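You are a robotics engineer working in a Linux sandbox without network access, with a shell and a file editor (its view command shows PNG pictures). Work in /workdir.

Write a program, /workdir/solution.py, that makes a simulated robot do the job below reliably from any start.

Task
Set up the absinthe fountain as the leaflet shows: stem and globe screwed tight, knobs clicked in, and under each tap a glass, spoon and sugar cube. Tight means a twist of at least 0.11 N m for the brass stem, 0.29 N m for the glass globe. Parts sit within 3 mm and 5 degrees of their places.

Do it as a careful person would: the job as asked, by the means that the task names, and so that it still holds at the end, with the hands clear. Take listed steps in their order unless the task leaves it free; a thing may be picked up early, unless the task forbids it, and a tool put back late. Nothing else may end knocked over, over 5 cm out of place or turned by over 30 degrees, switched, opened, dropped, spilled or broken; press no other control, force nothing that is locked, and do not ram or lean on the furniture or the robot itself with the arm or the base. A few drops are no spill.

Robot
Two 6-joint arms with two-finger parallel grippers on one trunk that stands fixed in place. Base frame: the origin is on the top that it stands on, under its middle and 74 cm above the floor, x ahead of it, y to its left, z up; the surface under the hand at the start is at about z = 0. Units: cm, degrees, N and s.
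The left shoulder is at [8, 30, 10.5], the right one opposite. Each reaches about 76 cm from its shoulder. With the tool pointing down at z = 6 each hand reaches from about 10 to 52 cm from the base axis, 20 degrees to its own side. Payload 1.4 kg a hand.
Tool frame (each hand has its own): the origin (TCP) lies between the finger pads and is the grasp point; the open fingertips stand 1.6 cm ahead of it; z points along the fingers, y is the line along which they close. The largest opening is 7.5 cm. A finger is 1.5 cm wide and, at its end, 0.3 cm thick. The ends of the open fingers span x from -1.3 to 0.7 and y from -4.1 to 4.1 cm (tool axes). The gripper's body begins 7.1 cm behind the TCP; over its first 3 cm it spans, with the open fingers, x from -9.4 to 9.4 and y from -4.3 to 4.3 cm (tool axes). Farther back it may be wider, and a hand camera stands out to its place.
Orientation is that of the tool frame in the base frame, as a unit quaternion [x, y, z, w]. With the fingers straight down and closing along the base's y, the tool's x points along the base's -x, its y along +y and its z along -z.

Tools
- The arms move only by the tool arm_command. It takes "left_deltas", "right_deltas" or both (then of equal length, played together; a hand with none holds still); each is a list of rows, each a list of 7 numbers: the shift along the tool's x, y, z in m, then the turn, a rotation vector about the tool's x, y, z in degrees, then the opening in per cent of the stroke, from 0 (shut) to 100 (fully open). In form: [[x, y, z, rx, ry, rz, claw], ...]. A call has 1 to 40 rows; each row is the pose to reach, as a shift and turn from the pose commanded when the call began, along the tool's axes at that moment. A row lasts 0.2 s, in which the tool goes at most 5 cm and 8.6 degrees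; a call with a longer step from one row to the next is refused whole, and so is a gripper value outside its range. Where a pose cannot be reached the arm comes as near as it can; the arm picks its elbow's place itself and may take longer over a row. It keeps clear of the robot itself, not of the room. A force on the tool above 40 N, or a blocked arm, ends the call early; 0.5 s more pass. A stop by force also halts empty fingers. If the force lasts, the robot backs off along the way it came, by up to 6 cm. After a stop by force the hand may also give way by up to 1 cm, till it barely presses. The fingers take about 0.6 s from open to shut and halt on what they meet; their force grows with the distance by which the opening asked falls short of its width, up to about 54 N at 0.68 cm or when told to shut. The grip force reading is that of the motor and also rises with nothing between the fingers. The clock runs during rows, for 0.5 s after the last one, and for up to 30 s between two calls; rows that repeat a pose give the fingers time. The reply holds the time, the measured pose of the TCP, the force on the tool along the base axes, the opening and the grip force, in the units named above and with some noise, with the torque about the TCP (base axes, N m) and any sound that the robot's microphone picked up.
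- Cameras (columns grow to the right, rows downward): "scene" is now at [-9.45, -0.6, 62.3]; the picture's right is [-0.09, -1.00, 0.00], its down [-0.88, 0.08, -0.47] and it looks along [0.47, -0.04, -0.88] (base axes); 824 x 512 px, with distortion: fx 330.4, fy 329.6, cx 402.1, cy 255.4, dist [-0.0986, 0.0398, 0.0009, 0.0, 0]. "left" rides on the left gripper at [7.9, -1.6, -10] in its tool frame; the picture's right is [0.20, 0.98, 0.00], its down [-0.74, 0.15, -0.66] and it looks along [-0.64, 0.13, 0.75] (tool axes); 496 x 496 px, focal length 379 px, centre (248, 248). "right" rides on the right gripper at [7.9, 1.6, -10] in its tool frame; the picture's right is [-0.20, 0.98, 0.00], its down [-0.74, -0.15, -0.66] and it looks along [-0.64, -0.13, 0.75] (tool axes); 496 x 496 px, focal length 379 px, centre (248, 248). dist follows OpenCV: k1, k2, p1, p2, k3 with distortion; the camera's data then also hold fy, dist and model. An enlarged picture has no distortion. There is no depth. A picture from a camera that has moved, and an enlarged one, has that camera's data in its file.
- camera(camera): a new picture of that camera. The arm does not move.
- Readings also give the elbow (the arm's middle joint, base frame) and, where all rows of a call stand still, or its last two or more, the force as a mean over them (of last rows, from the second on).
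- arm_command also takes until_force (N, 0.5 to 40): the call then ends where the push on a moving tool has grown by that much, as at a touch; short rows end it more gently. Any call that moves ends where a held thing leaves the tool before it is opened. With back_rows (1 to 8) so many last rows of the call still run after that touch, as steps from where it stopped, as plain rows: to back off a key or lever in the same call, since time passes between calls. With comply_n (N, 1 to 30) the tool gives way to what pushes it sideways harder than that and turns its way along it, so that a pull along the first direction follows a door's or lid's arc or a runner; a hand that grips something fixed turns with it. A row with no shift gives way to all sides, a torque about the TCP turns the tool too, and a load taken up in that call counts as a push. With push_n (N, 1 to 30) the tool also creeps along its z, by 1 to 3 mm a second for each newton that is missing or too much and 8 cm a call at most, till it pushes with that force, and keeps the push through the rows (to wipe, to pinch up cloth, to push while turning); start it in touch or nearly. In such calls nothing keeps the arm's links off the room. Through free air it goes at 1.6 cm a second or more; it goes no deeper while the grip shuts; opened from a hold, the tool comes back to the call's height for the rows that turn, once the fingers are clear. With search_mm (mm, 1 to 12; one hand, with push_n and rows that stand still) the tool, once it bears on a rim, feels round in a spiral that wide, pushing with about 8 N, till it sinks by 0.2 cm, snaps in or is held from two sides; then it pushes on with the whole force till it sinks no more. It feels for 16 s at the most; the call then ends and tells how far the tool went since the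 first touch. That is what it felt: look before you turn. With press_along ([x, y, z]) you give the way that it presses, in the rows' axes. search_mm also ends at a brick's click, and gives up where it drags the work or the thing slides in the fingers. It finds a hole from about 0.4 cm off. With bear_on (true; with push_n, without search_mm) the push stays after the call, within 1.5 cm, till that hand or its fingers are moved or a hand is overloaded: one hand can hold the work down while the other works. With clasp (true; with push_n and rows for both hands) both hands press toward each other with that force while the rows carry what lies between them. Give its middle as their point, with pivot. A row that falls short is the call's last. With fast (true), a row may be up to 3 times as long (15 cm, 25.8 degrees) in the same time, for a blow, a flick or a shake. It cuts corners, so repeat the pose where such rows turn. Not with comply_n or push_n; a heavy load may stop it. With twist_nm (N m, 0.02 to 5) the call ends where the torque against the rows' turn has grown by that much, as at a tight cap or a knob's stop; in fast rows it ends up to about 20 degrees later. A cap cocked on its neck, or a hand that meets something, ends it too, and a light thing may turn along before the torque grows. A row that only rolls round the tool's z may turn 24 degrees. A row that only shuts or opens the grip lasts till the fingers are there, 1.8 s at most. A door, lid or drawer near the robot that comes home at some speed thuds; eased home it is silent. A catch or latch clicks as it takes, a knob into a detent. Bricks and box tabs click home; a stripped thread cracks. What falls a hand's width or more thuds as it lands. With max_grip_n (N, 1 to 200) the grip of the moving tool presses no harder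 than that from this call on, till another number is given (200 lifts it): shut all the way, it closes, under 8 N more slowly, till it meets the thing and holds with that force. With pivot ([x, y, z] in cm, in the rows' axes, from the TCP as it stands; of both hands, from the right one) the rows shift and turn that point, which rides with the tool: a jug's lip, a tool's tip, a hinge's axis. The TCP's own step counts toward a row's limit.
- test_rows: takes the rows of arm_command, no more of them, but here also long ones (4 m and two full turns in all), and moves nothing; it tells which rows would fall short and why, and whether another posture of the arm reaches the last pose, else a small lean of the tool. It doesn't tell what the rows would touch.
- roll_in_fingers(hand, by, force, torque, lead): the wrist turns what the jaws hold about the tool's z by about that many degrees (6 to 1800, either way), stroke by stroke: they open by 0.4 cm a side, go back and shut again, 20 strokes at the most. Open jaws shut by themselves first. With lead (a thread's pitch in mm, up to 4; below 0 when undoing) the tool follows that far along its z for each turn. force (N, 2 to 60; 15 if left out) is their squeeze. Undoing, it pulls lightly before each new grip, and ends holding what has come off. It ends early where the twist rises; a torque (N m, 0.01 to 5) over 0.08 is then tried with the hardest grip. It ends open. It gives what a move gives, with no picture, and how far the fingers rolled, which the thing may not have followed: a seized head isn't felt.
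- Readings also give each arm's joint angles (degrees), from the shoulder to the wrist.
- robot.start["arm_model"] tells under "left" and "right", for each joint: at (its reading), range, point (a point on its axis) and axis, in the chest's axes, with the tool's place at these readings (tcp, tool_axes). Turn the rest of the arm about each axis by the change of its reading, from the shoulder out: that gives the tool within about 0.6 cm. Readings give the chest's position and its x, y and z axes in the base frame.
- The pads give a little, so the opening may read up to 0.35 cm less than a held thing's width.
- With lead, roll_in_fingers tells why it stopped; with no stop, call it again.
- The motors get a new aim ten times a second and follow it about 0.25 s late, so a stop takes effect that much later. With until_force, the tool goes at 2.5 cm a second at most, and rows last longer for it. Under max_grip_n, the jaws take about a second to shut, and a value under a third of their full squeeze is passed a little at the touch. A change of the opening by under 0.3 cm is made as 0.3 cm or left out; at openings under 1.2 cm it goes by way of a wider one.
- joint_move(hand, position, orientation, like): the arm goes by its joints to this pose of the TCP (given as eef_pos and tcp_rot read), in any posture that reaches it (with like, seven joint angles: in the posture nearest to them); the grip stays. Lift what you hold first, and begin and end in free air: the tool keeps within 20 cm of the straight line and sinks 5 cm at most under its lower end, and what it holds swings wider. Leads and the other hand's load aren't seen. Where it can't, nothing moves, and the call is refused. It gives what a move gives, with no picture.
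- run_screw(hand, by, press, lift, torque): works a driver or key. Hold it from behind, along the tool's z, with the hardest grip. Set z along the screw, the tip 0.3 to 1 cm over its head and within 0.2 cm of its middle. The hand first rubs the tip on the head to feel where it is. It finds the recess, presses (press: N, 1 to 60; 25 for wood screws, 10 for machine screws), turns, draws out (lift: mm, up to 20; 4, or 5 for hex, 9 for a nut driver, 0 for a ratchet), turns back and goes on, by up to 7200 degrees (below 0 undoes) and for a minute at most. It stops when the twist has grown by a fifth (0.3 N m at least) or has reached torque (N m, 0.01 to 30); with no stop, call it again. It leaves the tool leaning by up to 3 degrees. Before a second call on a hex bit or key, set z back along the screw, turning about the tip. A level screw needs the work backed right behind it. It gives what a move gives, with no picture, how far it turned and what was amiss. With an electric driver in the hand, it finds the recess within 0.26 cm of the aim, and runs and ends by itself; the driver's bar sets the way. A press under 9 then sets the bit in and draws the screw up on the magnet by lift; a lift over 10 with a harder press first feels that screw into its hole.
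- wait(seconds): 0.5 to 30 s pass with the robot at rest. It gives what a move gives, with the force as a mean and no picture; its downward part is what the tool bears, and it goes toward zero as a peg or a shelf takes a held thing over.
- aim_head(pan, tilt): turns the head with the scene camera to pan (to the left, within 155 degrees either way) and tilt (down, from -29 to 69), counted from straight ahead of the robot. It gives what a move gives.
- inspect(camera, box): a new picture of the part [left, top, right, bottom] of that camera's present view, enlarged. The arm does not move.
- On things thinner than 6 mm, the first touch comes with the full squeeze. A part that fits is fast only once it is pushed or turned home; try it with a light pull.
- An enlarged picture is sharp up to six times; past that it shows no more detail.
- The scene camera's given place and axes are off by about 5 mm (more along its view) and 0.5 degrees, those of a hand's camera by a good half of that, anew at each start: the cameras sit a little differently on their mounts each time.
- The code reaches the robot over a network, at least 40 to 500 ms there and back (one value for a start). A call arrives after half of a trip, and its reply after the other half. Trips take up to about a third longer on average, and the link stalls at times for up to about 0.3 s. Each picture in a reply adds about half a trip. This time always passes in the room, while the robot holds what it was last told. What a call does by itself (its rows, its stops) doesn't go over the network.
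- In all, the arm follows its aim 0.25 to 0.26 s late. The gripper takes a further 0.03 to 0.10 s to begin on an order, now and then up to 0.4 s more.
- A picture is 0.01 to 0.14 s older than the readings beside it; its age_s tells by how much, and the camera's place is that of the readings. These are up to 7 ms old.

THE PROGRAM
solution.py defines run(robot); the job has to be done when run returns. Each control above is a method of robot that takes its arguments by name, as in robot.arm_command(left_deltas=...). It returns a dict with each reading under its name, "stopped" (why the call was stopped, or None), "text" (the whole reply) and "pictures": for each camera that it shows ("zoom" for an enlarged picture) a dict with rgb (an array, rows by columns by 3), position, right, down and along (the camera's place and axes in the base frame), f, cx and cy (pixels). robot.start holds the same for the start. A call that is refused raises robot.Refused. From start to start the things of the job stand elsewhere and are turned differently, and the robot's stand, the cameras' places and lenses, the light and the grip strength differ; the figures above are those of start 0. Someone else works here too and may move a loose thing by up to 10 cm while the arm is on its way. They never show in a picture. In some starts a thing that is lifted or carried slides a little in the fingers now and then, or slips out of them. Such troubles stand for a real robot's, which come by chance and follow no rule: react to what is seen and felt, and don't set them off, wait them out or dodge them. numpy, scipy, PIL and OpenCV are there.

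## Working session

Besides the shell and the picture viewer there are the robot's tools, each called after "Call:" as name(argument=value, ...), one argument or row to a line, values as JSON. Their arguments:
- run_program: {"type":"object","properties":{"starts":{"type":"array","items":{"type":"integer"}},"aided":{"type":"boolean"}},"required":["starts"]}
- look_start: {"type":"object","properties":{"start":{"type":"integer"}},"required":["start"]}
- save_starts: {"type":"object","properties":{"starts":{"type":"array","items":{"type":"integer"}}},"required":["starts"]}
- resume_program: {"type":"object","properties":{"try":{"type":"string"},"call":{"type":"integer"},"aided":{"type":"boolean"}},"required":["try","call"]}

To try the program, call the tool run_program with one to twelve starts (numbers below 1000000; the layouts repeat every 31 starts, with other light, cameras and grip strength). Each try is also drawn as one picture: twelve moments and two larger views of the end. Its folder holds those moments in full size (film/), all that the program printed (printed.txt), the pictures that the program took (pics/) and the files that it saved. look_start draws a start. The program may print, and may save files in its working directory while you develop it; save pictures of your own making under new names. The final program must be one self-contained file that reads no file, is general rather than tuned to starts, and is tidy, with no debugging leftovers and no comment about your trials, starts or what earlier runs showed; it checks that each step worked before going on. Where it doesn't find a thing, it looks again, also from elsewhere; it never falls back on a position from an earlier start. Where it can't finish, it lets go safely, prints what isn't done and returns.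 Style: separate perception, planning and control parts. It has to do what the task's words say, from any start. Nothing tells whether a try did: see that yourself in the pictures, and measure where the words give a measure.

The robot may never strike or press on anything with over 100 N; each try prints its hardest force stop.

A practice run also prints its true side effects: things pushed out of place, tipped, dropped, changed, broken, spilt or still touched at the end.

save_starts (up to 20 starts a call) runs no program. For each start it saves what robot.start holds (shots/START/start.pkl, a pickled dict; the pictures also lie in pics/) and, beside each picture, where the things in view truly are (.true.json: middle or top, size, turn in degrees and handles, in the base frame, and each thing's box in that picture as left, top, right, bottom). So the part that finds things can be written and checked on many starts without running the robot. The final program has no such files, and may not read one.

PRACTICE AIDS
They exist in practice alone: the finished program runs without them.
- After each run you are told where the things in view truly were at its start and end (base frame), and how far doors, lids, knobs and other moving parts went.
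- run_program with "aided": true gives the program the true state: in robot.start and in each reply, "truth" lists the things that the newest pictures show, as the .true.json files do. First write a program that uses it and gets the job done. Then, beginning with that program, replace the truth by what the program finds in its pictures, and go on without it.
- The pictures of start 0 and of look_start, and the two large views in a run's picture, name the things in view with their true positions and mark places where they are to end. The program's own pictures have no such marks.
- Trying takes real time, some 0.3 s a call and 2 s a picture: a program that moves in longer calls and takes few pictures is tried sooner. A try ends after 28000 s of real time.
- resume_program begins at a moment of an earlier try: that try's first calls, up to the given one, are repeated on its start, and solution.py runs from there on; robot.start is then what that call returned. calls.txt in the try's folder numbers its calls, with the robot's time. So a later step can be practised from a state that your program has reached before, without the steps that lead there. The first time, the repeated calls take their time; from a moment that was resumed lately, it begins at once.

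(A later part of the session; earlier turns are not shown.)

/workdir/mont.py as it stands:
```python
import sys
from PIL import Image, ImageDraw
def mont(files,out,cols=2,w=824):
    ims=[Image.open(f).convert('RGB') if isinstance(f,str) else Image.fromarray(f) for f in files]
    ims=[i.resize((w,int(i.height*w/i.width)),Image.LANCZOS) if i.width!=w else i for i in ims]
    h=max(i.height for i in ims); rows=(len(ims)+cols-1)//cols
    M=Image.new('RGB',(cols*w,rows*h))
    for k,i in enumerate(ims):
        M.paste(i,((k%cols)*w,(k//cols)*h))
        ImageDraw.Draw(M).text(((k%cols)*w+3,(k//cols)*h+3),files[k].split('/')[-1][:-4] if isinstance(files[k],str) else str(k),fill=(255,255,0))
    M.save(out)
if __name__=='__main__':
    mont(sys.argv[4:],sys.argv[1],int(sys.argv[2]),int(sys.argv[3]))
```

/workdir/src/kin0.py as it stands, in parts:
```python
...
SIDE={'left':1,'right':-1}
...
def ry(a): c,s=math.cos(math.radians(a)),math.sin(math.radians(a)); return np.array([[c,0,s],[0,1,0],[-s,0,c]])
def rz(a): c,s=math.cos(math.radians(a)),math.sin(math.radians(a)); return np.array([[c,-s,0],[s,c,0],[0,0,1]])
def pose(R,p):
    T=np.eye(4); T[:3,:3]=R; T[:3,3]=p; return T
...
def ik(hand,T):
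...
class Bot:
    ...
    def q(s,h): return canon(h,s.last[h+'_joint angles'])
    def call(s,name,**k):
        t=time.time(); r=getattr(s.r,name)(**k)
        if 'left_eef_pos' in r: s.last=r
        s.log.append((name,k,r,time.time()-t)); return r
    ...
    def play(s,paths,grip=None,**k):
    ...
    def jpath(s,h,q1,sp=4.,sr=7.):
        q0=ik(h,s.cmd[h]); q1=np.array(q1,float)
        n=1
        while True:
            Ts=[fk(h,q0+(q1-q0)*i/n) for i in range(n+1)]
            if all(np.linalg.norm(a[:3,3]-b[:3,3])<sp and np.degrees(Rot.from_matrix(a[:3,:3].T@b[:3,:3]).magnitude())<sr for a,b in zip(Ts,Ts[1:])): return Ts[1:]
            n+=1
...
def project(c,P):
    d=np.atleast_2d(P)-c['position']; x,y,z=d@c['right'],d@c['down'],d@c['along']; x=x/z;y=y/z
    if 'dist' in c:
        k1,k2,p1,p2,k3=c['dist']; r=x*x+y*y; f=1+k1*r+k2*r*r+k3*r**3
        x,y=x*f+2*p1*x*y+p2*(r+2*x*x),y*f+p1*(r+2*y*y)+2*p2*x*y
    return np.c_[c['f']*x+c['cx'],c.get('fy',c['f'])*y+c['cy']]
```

View /workdir/pics/a.png

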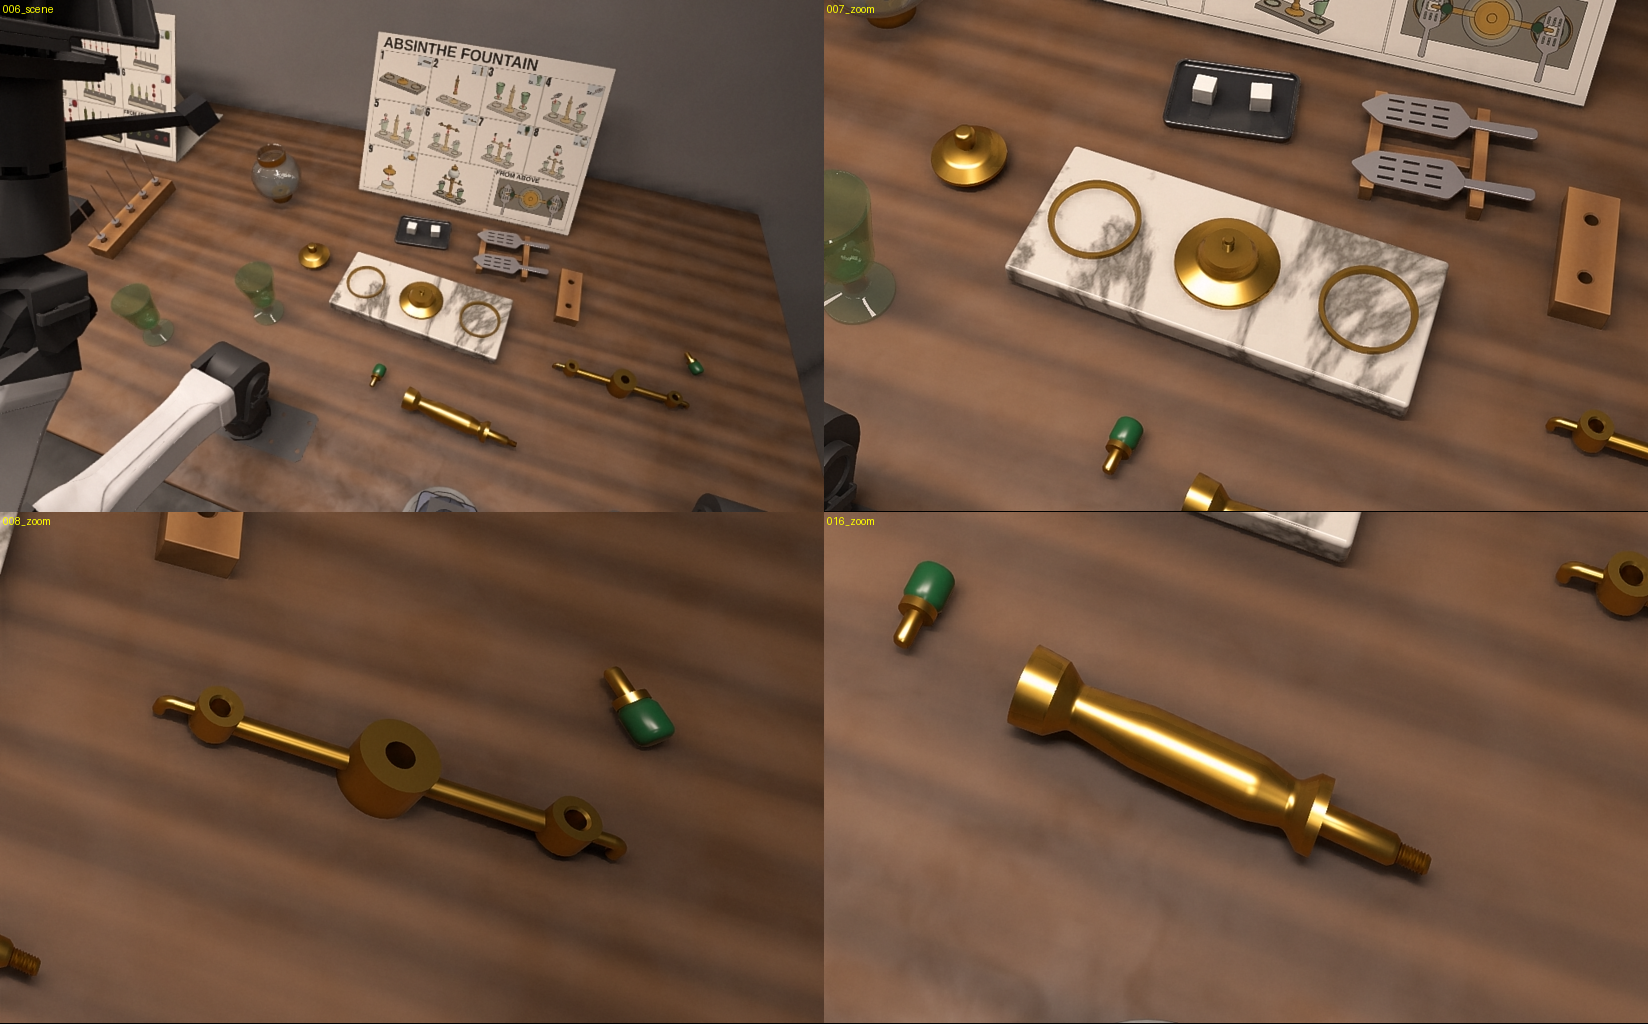

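View /workdir/pics/b.png

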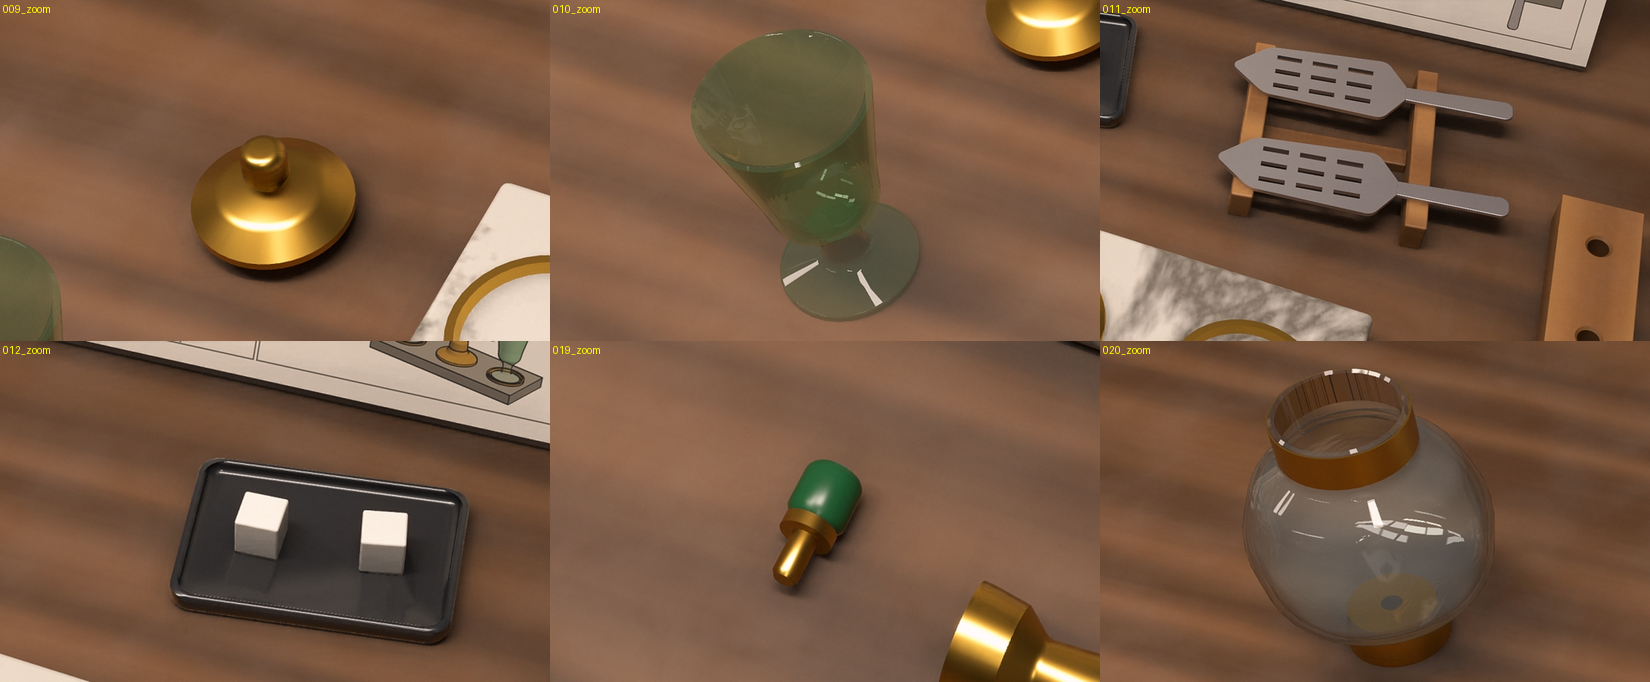

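```bash
cd /workdir; cat >> src/kin0.py <<'EOF'
LO=np.array([-148,-88,2,-88,-88,-118.]); HI=np.array([173,118,175,88,88,118.])
def ok(q,m=3): return q is not None and (q>LO+m).all() and (q<HI-m).all()
def unit(v): v=np.array(v,float); return v/np.linalg.norm(v)
def zoom(b,cam,P,size,c=None):
    c=c or b.call('camera',camera=cam)['pictures'][cam]; H,W=c['rgb'].shape[:2]
    u,v=project(c,np.array(P,float))[0]; d=(P-c['position'])@c['along']; hh=max(size*.5*c['f']/d,H/12); hw=hh*W/H
    hh=min(hh,H/2); hw=min(hw,W/2); u=np.clip(u,hw,W-hw); v=np.clip(v,hh,H-hh)
    return b.call('inspect',camera=cam,box=[int(u-hw),int(v-hh),int(u+hw),int(v+hh)])['pictures']['zoom']
EOF
cat > exp/e2.py <<'EOF'
def run(robot):
    b=Bot(robot); out=[]
    b.play({h:b.jpath(h,[0,-10,80,40,0,0]) for h in SIDE})
    b.play({h:b.jpath(h,[0,-70,120,-20,0,0]) for h in SIDE})
    for h in ('right','left'):
        s=SIDE[h]
        b.call('aim_head',pan=s*35,tilt=20)
        c=b.call('camera',camera='scene')['pictures']['scene']
        for view,ax,sg in (('y',1,1),('y',1,-1),('x',0,1),('x',0,-1),('z',2,-1)):
            if h=='left' and view!='z': continue
            best=None
            rng=np.random.default_rng(0)
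            for i in range(4000):
                ctr=np.array([rng.uniform(25,45),s*rng.uniform(5,45),rng.uniform(40,58)])
                v=unit(ctr-c['position'])*sg; w=unit(np.cross(v,rng.normal(size=3))); R=np.zeros((3,3)); R[:,ax]=v; R[:,(ax+1)%3]=w; R[:,(ax+2)%3]=np.cross(v,w)
                T=pose(R,ctr-R@[-1,0,-7]); q=ik(h,T)
                if ok(q,5) and T[0,3]<50 and T[2,3]>33:
                    sc=np.abs(q[4:]).sum()*.3+abs(q[0])-np.linalg.norm(ctr-c['position'])*3
                    if best is None or sc<best[0]: best=(sc,q,ctr)
            if best is None: print('none',view,sg); continue
            print(h,view,sg,best)
            b.play({h:b.jpath(h,best[1])},grip=100); b.call('wait',seconds=.5)
            z=zoom(b,'scene',best[2],26); out.append((h,view,sg,b.T(h),b.q(h),z,b.last[h+'_width']))
        b.play({h:b.jpath(h,[0,-70,120,-20,0,0])})
        for g in (100,50,0):
            b.play({h:[b.cmd[h]]*4},grip=g); print(b.last[h+'_width'],b.last[h+'_finger_force'])
            b.call('camera',camera=h)
    for pan,tilt in ((-60,30),(-120,30),(60,30),(120,30),(0,20)):
        b.call('aim_head',pan=pan,tilt=tilt); b.call('camera',camera='scene')
    pickle.dump(out,open('out.pkl','wb'))
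EOF
cat src/kin0.py exp/e2.py > solution.py
```

```text
(no output)
```

Call:
run_program(
  starts=[2],
)

```text
start 2: the program ran to its end; ended at 71 s after 46 calls; force stops 0; side effects: none; picture: runs/004_start2/film.png
truly, at the start (base frame, cm): marble base middle [31.5, 11.7, 2.6], turned -94.0 degrees; brass crossarm middle [26.8, -20.5, 1.5], turned -92.0 degrees; brass lid middle [35.5, 32.8, 1.9], turned -38.0 degrees; absinthe glass middle [22.8, 35.2, 5.0], turned 62.0 degrees; slotted spoon middle [43.6, -1.0, 1.7], turned 5.0 degrees; sugar cube middle [47.0, 18.0, 1.2], turned -87.0 degrees; absinthe glass middle [13.4, 50.7, 5.0], turned -136.0 degrees; slotted spoon middle [49.3, -0.5, 1.7], turned 5.0 degrees; sugar cube middle [47.6, 13.7, 1.2], turned -77.0 degrees; brass stem middle [14.5, 1.1, 1.5], turned -97.0 degrees; green tap knob middle [33.9, -31.6, 0.9], turned -76.0 degrees; green tap knob middle [17.5, 14.3, 0.9], turned -77.0 degrees; glass globe middle [48.4, 46.1, 5.6], turned 120.0 degrees; sugar dish middle [47.3, 15.8, 0.4], turned -82.0 degrees; small wooden block middle [40.5, -11.5, 1.0], turned 0.0 degrees; fountain leaflet middle [64.5, 10.8, 13.3], turned -89.0 degrees
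truly, at the end (base frame, cm): sugar cube middle [47.0, 18.0, 1.2], turned -87.0 degrees; slotted spoon middle [49.3, -0.5, 1.7], turned 5.0 degrees; sugar cube middle [47.6, 13.7, 1.2], turned -77.0 degrees; glass globe middle [48.4, 46.1, 5.6], turned 120.0 degrees
right y 1 (np.float64(-145.70906272234666), array([ -20.12,   21.72,   78.37,  -82.46,  -14.51, -106.82]), array([ 44.54, -44.91,  53.65]))
right y -1 (np.float64(-151.4073220074722), array([ -1.7 ,   9.56,  93.36, -81.97,  -9.98,  70.71]), array([ 44.62, -26.32,  51.75]))
right x 1 (np.float64(-171.75208041500233), array([ -3.82,   3.01, 106.11, -82.6 , -15.89, -21.61]), array([ 44.93, -31.17,  48.31]))
right x -1 (np.float64(-125.1111451511773), array([  6.92,  30.  ,  35.78,  69.9 , -73.44,  71.88]), array([ 43.74, -15.19,  43.1 ]))
none z -1
7.49 0.1
3.82 0.1
0.0 40.7
none z -1
7.49 0.1
3.82 0.0
0.0 40.1
```

```bash
cd /workdir; cat > exp/v2.py <<'EOF'
import sys; sys.path.insert(0,'src')
from kin0 import *
import cv2
from mont import mont
def rectify(c,O,U,V,ur,vr,ppc=30,grid=1):
    us=np.arange(ur[0],ur[1],1/ppc); vs=np.arange(vr[1],vr[0],-1/ppc)
    P=O+us[None,:,None]*U+vs[:,None,None]*V
    uv=project(c,P.reshape(-1,3)).reshape(len(vs),len(us),2).astype(np.float32)-0.5
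    im=cv2.remap(np.ascontiguousarray(c['rgb']),uv[...,0],uv[...,1],cv2.INTER_CUBIC)
    return im
def gridit(im,ur,vr,ppc,step=1,gamma=1):
    im=(255*(im/255.)**gamma).astype(np.uint8); o=im.copy()
    for u in np.arange(np.ceil(ur[0]/step)*step,ur[1],step):
        x=int(round((u-ur[0])*ppc)); cv2.line(o,(x,0),(x,im.shape[0]),(0,255,255) if abs(u)>1e-6 else (255,0,0),1)
    for v in np.arange(np.ceil(vr[0]/step)*step,vr[1],step):
        y=int(round((vr[1]-v)*ppc)); cv2.line(o,(0,y),(im.shape[1],y),(0,255,255) if abs(v)>1e-6 else (255,0,0),1)
    im=cv2.addWeighted(im,.7,o,.3,0)
    for u in np.arange(np.ceil(ur[0]/step)*step,ur[1],step): cv2.putText(im,f'{u:g}',(int((u-ur[0])*ppc)-5,12),0,.35,(255,255,0),1)
    for v in np.arange(np.ceil(vr[0]/step)*step,vr[1],step): cv2.putText(im,f'{v:g}',(2,int((vr[1]-v)*ppc)+4),0,.35,(255,255,0),1)
    return im
if __name__=='__main__':
    out=pickle.load(open('runs/004_start2/out.pkl','rb')); ims=[]
    for h,view,sg,T,q,z,w in out:
        V=T[:3,0] if view=='y' else T[:3,1]
        ur,vr=(-22,4),(-12,13)
        ims.append(gridit(rectify(z,T[:3,3],T[:3,2],V,ur,vr,26),ur,vr,26,2,.55))
    mont(ims,'pics/a.png',2,ims[0].shape[1])
EOF
PYTHONPATH=. python3 exp/v2.py; ls runs/004_start2/pics/*.png | xargs -n1 basename | tr '\n' ' '
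```

```text
000_left.png 000_right.png 000_scene.png 005_scene.png 009_scene.png 010_zoom.png 014_scene.png 015_zoom.png 019_scene.png 020_zoom.png 024_scene.png 025_zoom.png 028_right.png 031_right.png 033_right.png 036_scene.png 039_left.png 042_left.png 044_left.png 047_scene.png 049_scene.png 051_scene.png 053_scene.png 055_scene.png Traceback (most recent call last):
  File "/workdir/exp/v2.py", line 3, in <module>
    import cv2
ModuleNotFoundError: No module named 'cv2'
```

View /workdir/pics/a.png

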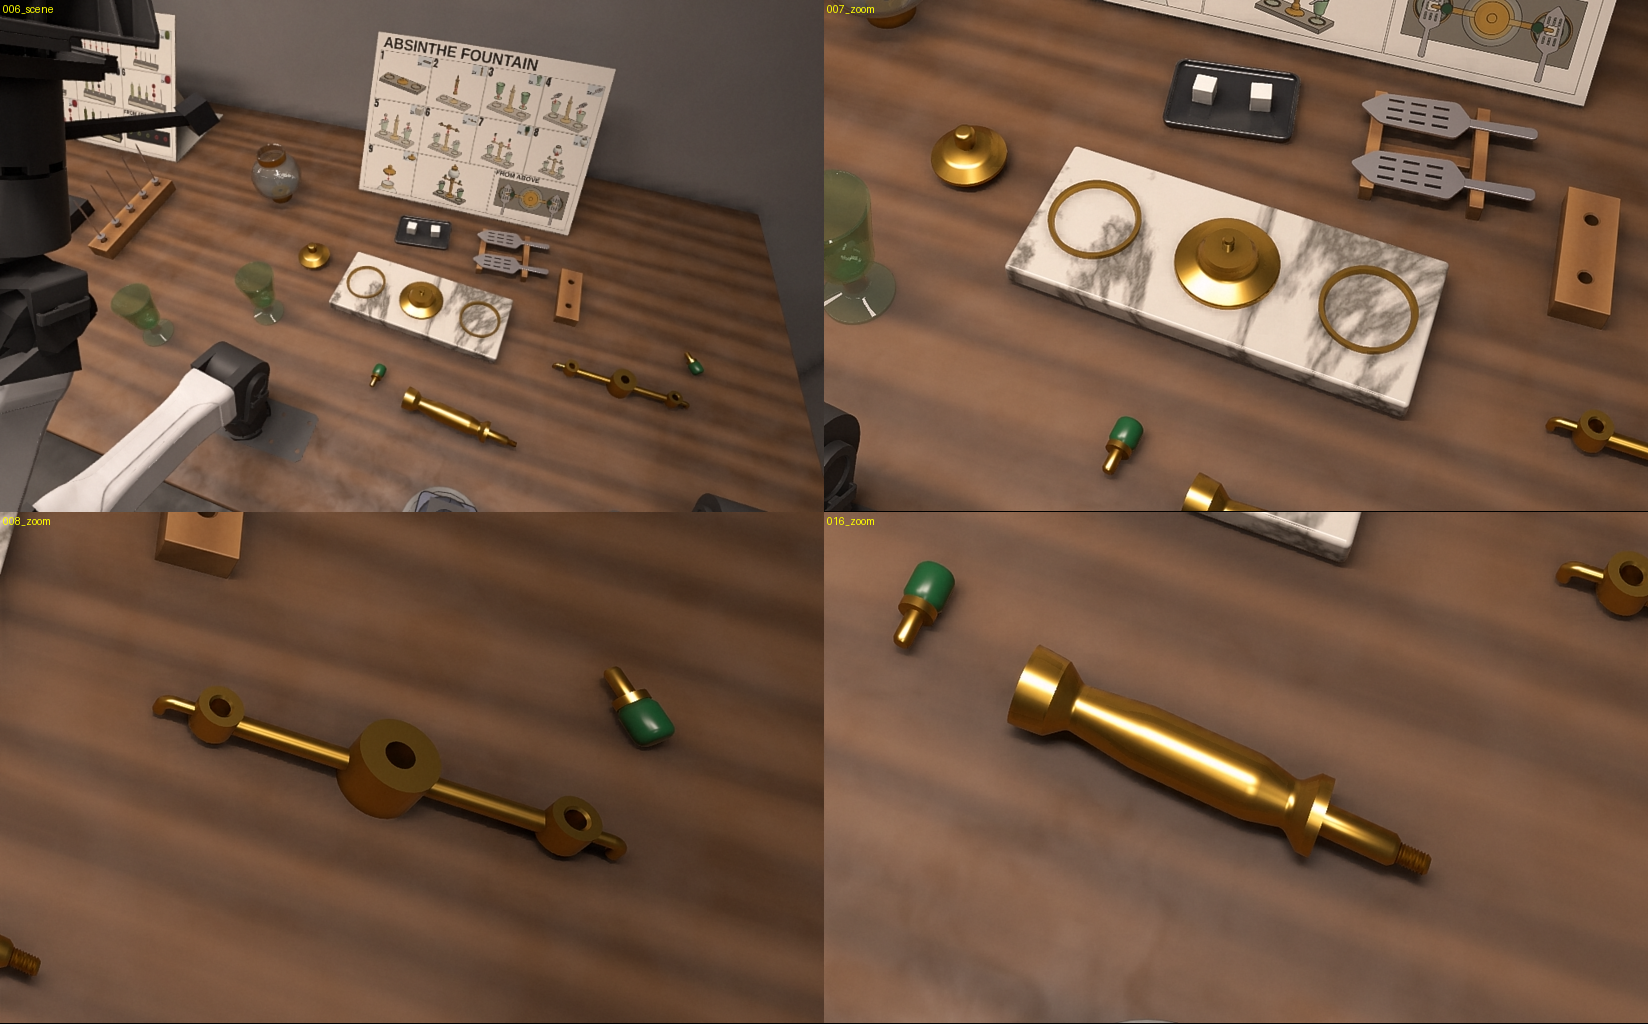

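```bash
cd /workdir; echo $PYTHONPATH; sed -i "1s/.*/import sys; sys.path[:0]=['\/workdir\/src','\/workdir','\/workdir\/exp']/" exp/v2.py; python3 exp/v2.py && echo ok; P=runs/004_start2/pics; python3 mont.py pics/b.png 4 400 $P/028_right.png $P/031_right.png $P/033_right.png $P/044_left.png $P/047_scene.png $P/049_scene.png $P/051_scene.png $P/053_scene.png
```

```text
ok
```

View /workdir/pics/a.png

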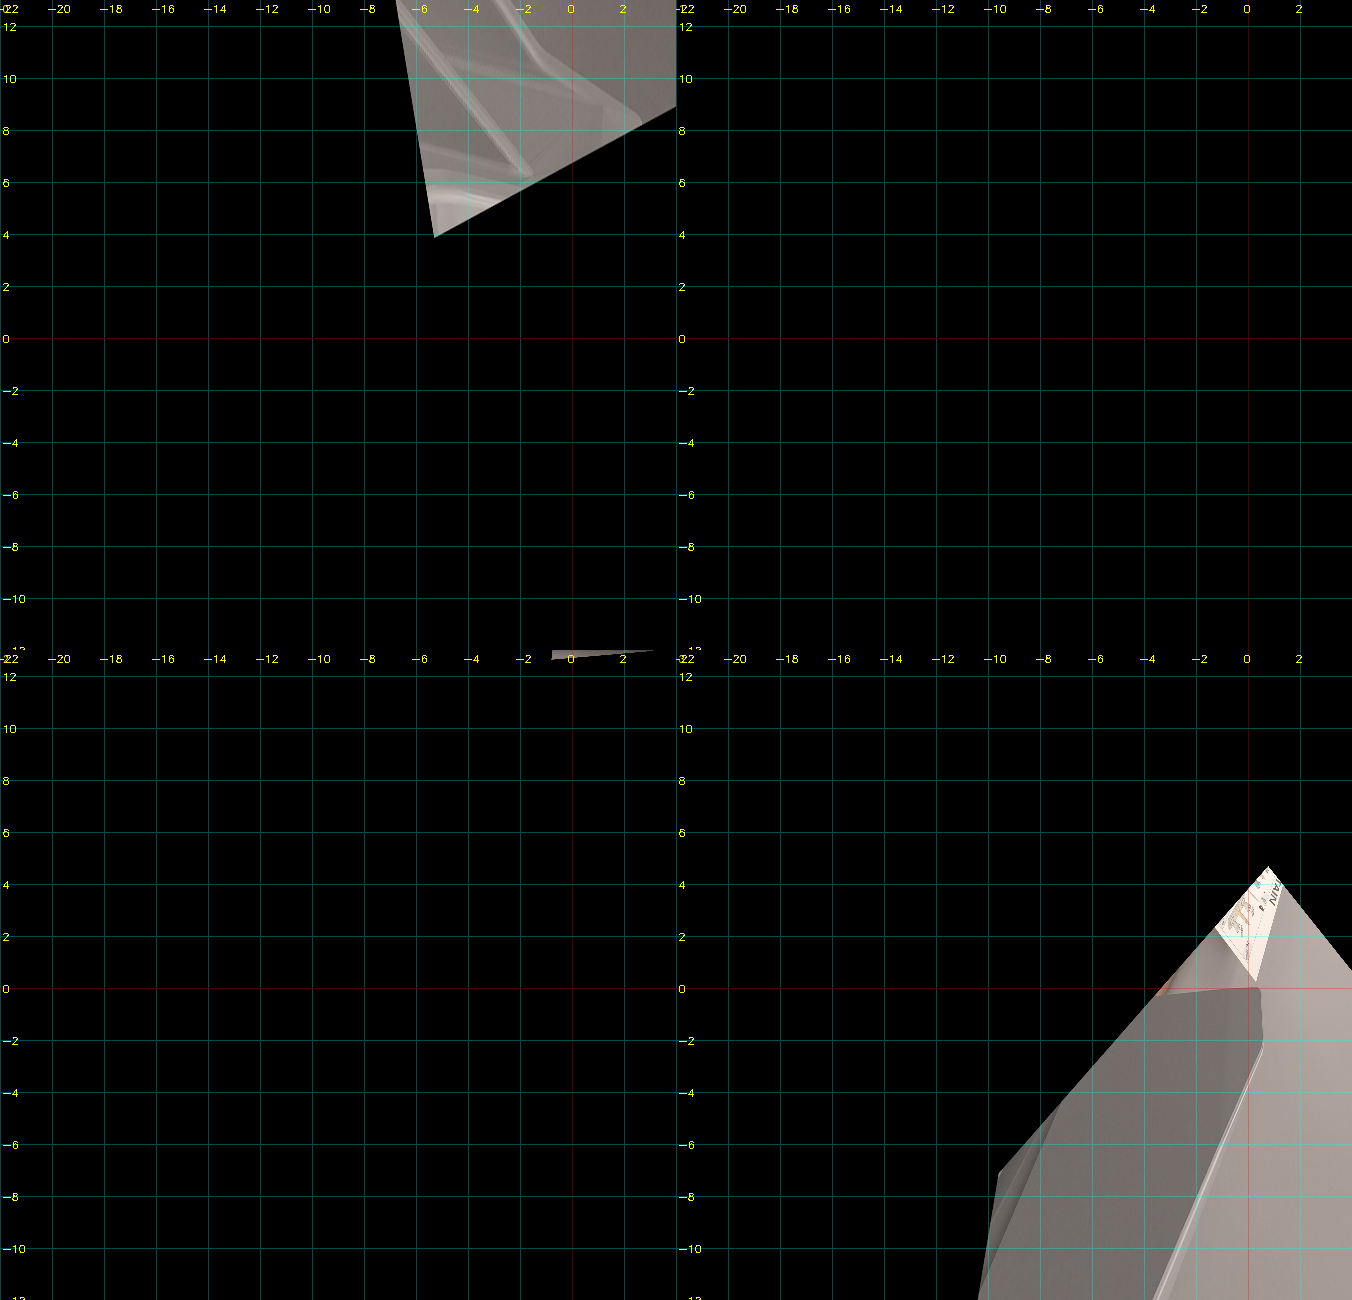

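View /workdir/pics/b.png

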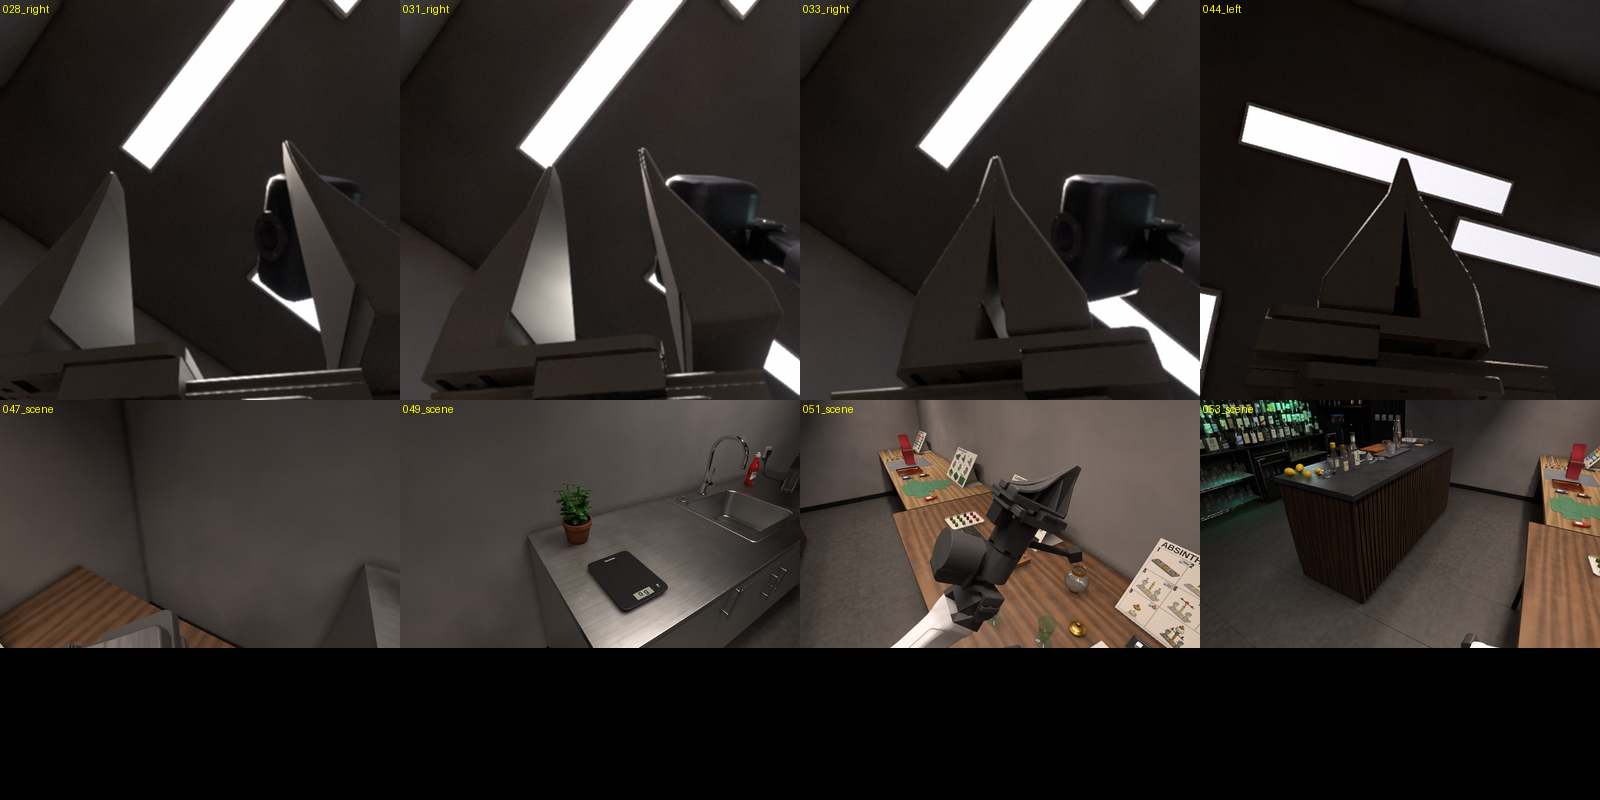

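```bash
cd /workdir; python3 - <<'EOF'
import sys; sys.path[:0]=['src']
from kin0 import *
for h,view,sg,T,q,z,w in pickle.load(open('runs/004_start2/out.pkl','rb')): print(view,sg,q,T[:3,3])
EOF
cat runs/004_start2/calls.txt | head -24; python3 -c "
from PIL import Image
Image.open('runs/004_start2/film.png').crop((0,0,1280,600)).save('pics/a.png')"
```

```text
y 1 [-54.9 -73.1 105.4 -15.1   3.9  19.9] [  3.91 -26.4   63.87]
y -1 [-30.3 -72.9  94.9  -8.8  11.1 117.5] [ -7.49 -21.38  67.53]
x 1 [-28.4 -80.4 101.2  -7.4   4.2  23.2] [ -3.81 -24.1   62.46]
x -1 [-47.1 -65.   95.9 -38.5 -44.7 117.5] [ 3.88 -6.45 61.86]
1 3.0 s arm_command
2 6.5 s arm_command
3 8.5 s aim_head
4 8.8 s camera
5 12.7 s arm_command
6 14.1 s wait
7 14.4 s camera
8 14.9 s inspect
9 20.0 s arm_command
10 21.3 s wait
11 21.6 s camera
12 22.2 s inspect
13 26.4 s arm_command
14 27.7 s wait
15 28.0 s camera
16 28.6 s inspect
17 32.9 s arm_command
18 34.2 s wait
19 34.6 s camera
20 35.1 s inspect
21 37.7 s arm_command
22 39.4 s arm_command
23 39.7 s camera
24 41.7 s arm_command
```

View /workdir/pics/a.png

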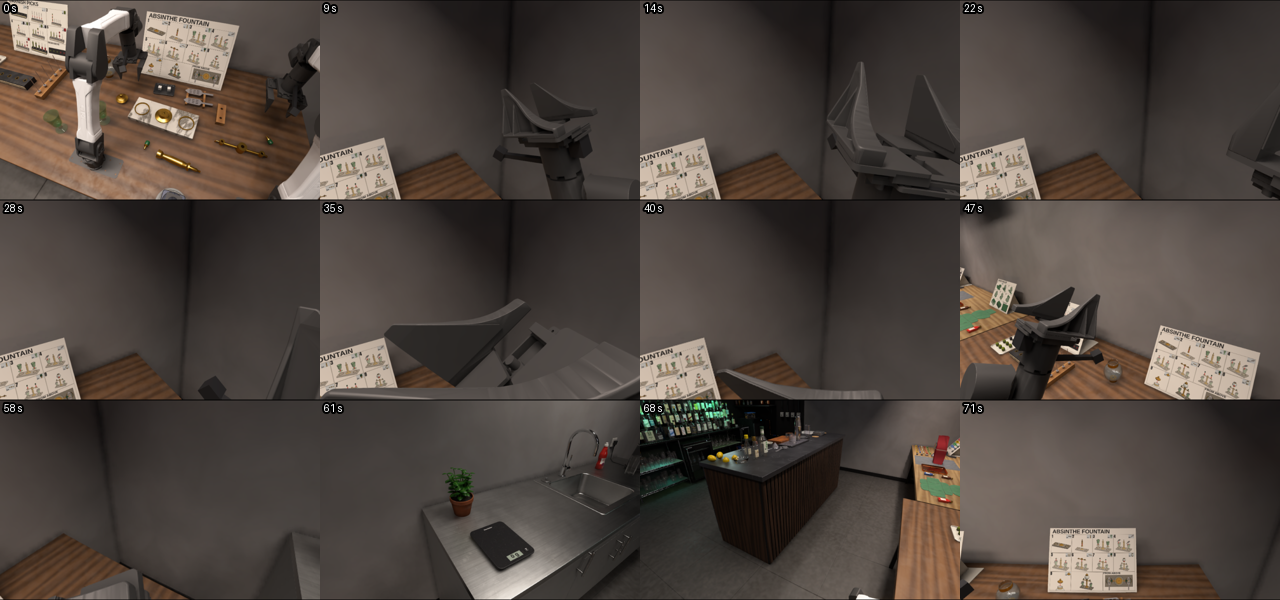

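```bash
cd /workdir; sed -i 's/\[0,-70,120,-20,0,0\]/[0,-55,135,-20,0,0]/g; /for pan,tilt in/,+1d' exp/e2.py; python3 - <<'EOF'
s=open('exp/e2.py').read()
s=s.replace("            b.play({h:b.jpath(h,best[1])},grip=100);","            b.play({h:b.jpath(h,best[1])},grip=100); print(b.q(h));")
s=s.replace("-np.linalg.norm(ctr-c['position'])*3","-np.linalg.norm(ctr-c['position'])*1")
open('exp/e2.py','w').write(s)
EOF
cat src/kin0.py exp/e2.py > solution.py
```

```text
(no output)
```

Call:
run_program(
  starts=[2],
  aided=true,
)

```text
start 2: the program ran to its end; ended at 66 s after 36 calls; force stops 0; side effects: none; picture: runs/005_start2/film.png
truly, at the start (base frame, cm): marble base middle [31.5, 11.7, 2.6], turned -94.0 degrees; brass crossarm middle [26.8, -20.5, 1.5], turned -92.0 degrees; brass lid middle [35.5, 32.8, 1.9], turned -38.0 degrees; absinthe glass middle [22.8, 35.2, 5.0], turned 62.0 degrees; slotted spoon middle [43.6, -1.0, 1.7], turned 5.0 degrees; sugar cube middle [47.0, 18.0, 1.2], turned -87.0 degrees; absinthe glass middle [13.4, 50.7, 5.0], turned -136.0 degrees; slotted spoon middle [49.3, -0.5, 1.7], turned 5.0 degrees; sugar cube middle [47.6, 13.7, 1.2], turned -77.0 degrees; brass stem middle [14.5, 1.1, 1.5], turned -97.0 degrees; green tap knob middle [33.9, -31.6, 0.9], turned -76.0 degrees; green tap knob middle [17.5, 14.3, 0.9], turned -77.0 degrees; glass globe middle [48.4, 46.1, 5.6], turned 120.0 degrees; sugar dish middle [47.3, 15.8, 0.4], turned -82.0 degrees; small wooden block middle [40.5, -11.5, 1.0], turned 0.0 degrees; fountain leaflet middle [64.5, 10.8, 13.3], turned -89.0 degrees
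truly, at the end (base frame, cm): glass globe middle [48.4, 46.1, 5.6], turned 120.0 degrees
right y 1 (np.float64(-11.548496492794904), array([ -11.52,    9.78,   93.99,  -81.74,  -17.56, -111.21]), array([ 42.37, -37.53,  53.23]))
[ -11.5    9.5   94.5  -81.6  -17.5 -110.8]
right y -1 (np.float64(-33.21267955628465), array([ -1.7 ,   9.56,  93.36, -81.96,  -9.96,  70.72]), array([ 44.62, -26.32,  51.75]))
[ -2.1   9.5  93.5 -82.  -10.1  70.6]
right x 1 (np.float64(-47.216628698126776), array([ -3.82,   3.  , 106.12, -82.59, -15.89, -21.6 ]), array([ 44.93, -31.17,  48.31]))
[ -3.8   3.4 105.7 -82.5 -15.9 -21. ]
right x -1 (np.float64(-11.335463880043704), array([ -6.87,  11.58,  63.96,  82.64, -73.85,  53.48]), array([ 37.39, -23.7 ,  40.62]))
[ -6.6  11.6  64.1  82.2 -73.7  53.3]
none z -1
7.49 0.1
3.82 0.1
0.0 41.3
none z -1
7.49 0.0
3.82 0.2
0.0 40.6
```

```bash
cd /workdir; d=$(ls -d runs/* | tail -1); sed -i "s#runs/004_start2#$d#" exp/v2.py; python3 exp/v2.py
```

```text
(no output)
```

View /workdir/pics/a.png

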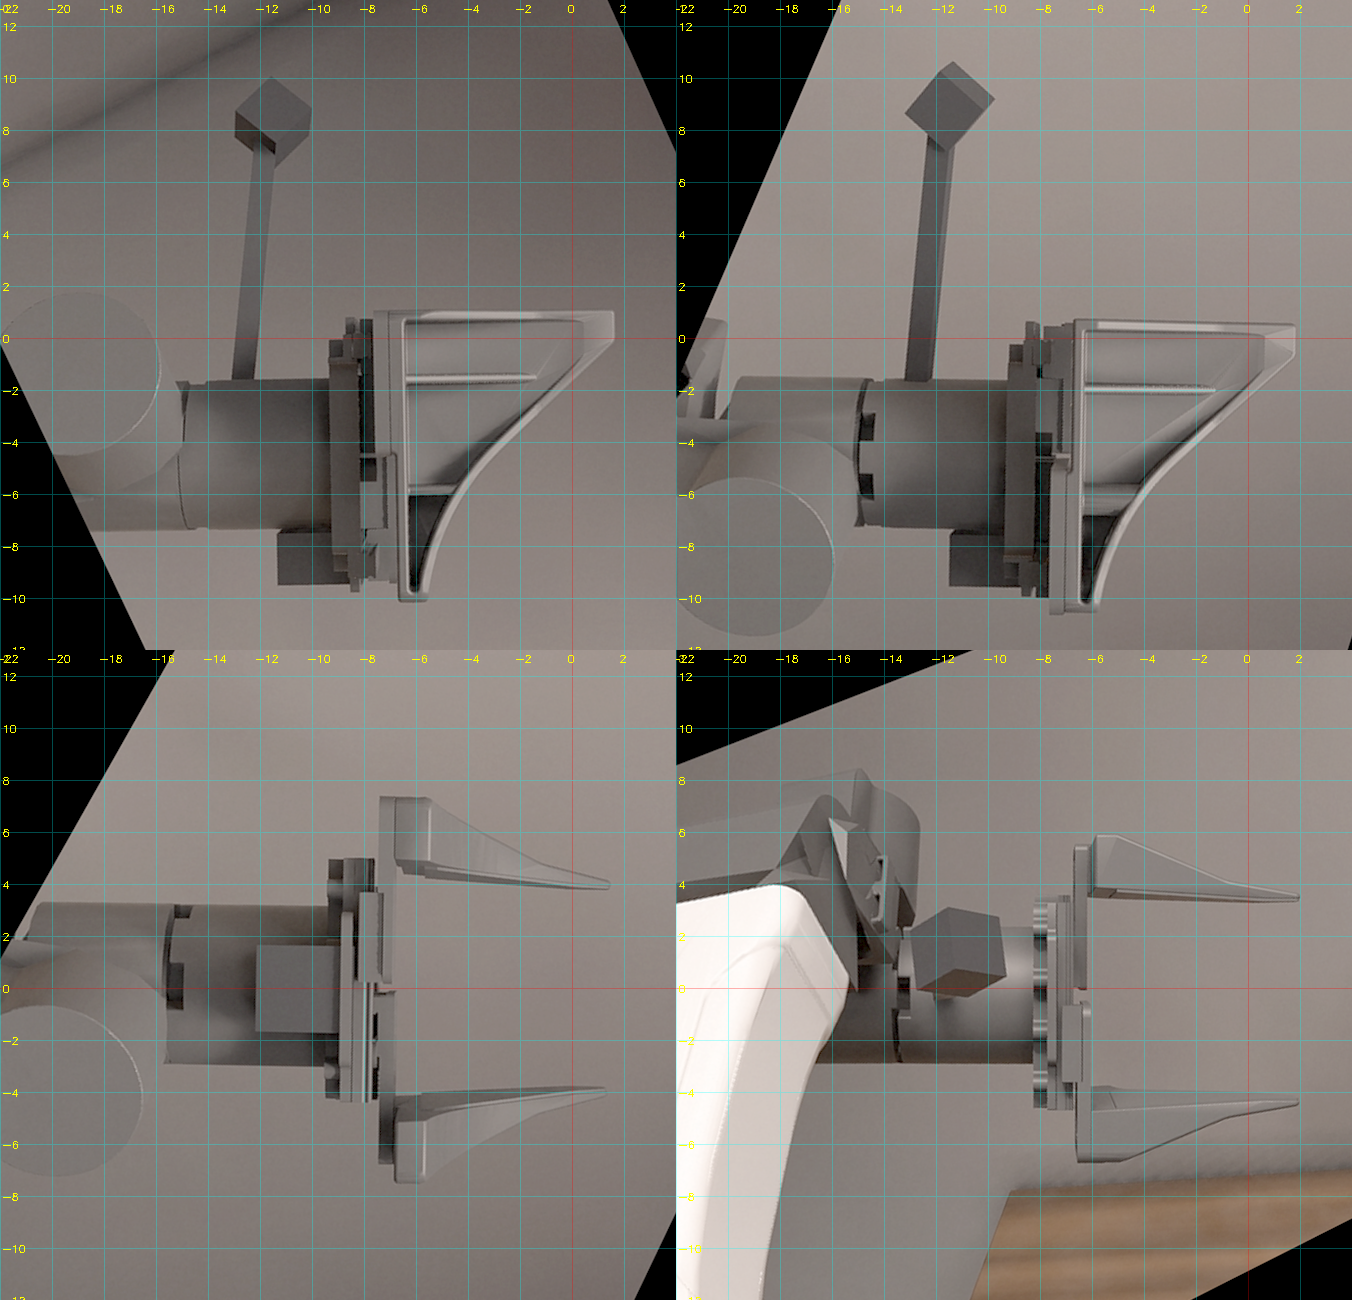

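```bash
cd /workdir; cat >> src/kin0.py <<'EOF'
PARK=[0,-55,135,-20,0,0]
KEY=np.array([[0,4,1.6],[0,-4,1.6],[-9.4,6.5,-6],[-9.4,-6.5,-6],[1,6.5,-6],[1,-6.5,-6],[10.5,0,-11.3],[-4.4,0,-20],[-9,0,-20],[0,0,-20]])
def keypts(T): return KEY@T[:3,:3].T+T[:3,3]
def campose(h,T):
    s=-SIDE[h]; al=unit([-.643,-.133*s,.754]); r=unit([-.203*s,.979,0]); r=unit(r-al*(r@al)); d=np.cross(al,r)
    return dict(position=T[:3,:3]@[7.85,1.65*s,-10.1]+T[:3,3],right=T[:3,:3]@r,down=T[:3,:3]@d,along=T[:3,:3]@al,f=378.9,cx=248,cy=248)
EOF
cat > exp/e3.py <<'EOF'
def run(robot):
    b=Bot(robot); out=[]
    b.play({h:b.jpath(h,[0,-10,80,40,0,0]) for h in SIDE})
    b.play({h:b.jpath(h,PARK) for h in SIDE})
    r=b.call('camera',camera='scene'); c=r['pictures']['scene']; truth=r['truth']
    base=[t for t in truth if t['name']=='marble base'][0]; B=np.array(base['centre'])
    scene=[c,zoom(b,'scene',B,26,c),zoom(b,'scene',B,8,c)]
    try: print(b.call('inspect',camera='scene',box=[0,0,824,512])['text'])
    except robot.Refused as e: print(e)
    for t in truth:
        if t['name'].split()[-1] in ('stem','crossarm','lid','globe','glass','spoon','knob','rest','dish'): scene.append(zoom(b,'scene',np.array(t['centre']),max(t['size'])*1.3,c))
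    pan,tilt=b.last['head pan, tilt']; heads=[]
    for dp,dt in ((15,0),(-15,0),(0,-12),(0,8),(0,0)):
        b.call('aim_head',pan=pan+dp,tilt=tilt+dt); heads.append(zoom(b,'scene',B,26))
    rng=np.random.default_rng(1)
    for h in SIDE:
        b.play({h:b.jpath(h,[0,-10,80,40,0,0])})
        n=0
        for i in range(60000):
            p=B+[rng.uniform(-18,14),rng.uniform(-22,22),rng.uniform(12,30)]
            R=rz(rng.uniform(-180,180))@ry(rng.uniform(100,200))@rz(rng.normal()*25)
            T=pose(R,p); q=ik(h,T)
            if not ok(q,6): continue
            cam=campose(h,T); u,v=project(cam,B)[0]
            if (B-cam['position'])@cam['along']<5 or not(150<u<350 and 70<v<200): continue
            if np.hypot(*((T@[-4.4,0,-16.6,1])[:2]-[6,30*SIDE[h]]))<12: continue
            path=b.jpath(h,q); K=np.concatenate([keypts(t) for t in path])
            if K[:,2].min()<12.5 or K[:,0].max()>53 or np.hypot(K[:,0],K[:,1]).min()<12 or (K[:,1]*SIDE[h]).min()<-20: continue
            b.play({h:path+[path[-1]]*3}); z=b.call('camera',camera=h)['pictures'][h]
            out.append((h,b.T(h),b.q(h),b.cmd[h],z,'r')); n+=1
            if n==12:
                T0=b.cmd[h]
                for d in ([.1,0,0],[.2,0,0],[.3,0,0],[.1,0,0],[0,0,0],[0,.1,0],[0,.2,0],[0,.4,0],[0,.2,0],[0,0,0],[0,0,.1],[0,0,.3],[0,0,.1],[0,0,0]):
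                    T=T0.copy(); T[:3,3]+=d; b.play({h:[T]*3}); z=b.call('camera',camera=h)['pictures'][h]
                    out.append((h,b.T(h),b.q(h),b.cmd[h],z,'s'))
            if n>=22: break
        print(h,n)
        b.play({h:b.jpath(h,[0,-10,80,40,0,0])}); b.play({h:b.jpath(h,PARK)})
    pickle.dump((truth,scene,heads,out),open('out.pkl','wb'))
EOF
cat src/kin0.py exp/e3.py > solution.py
```

```text
(no output)
```

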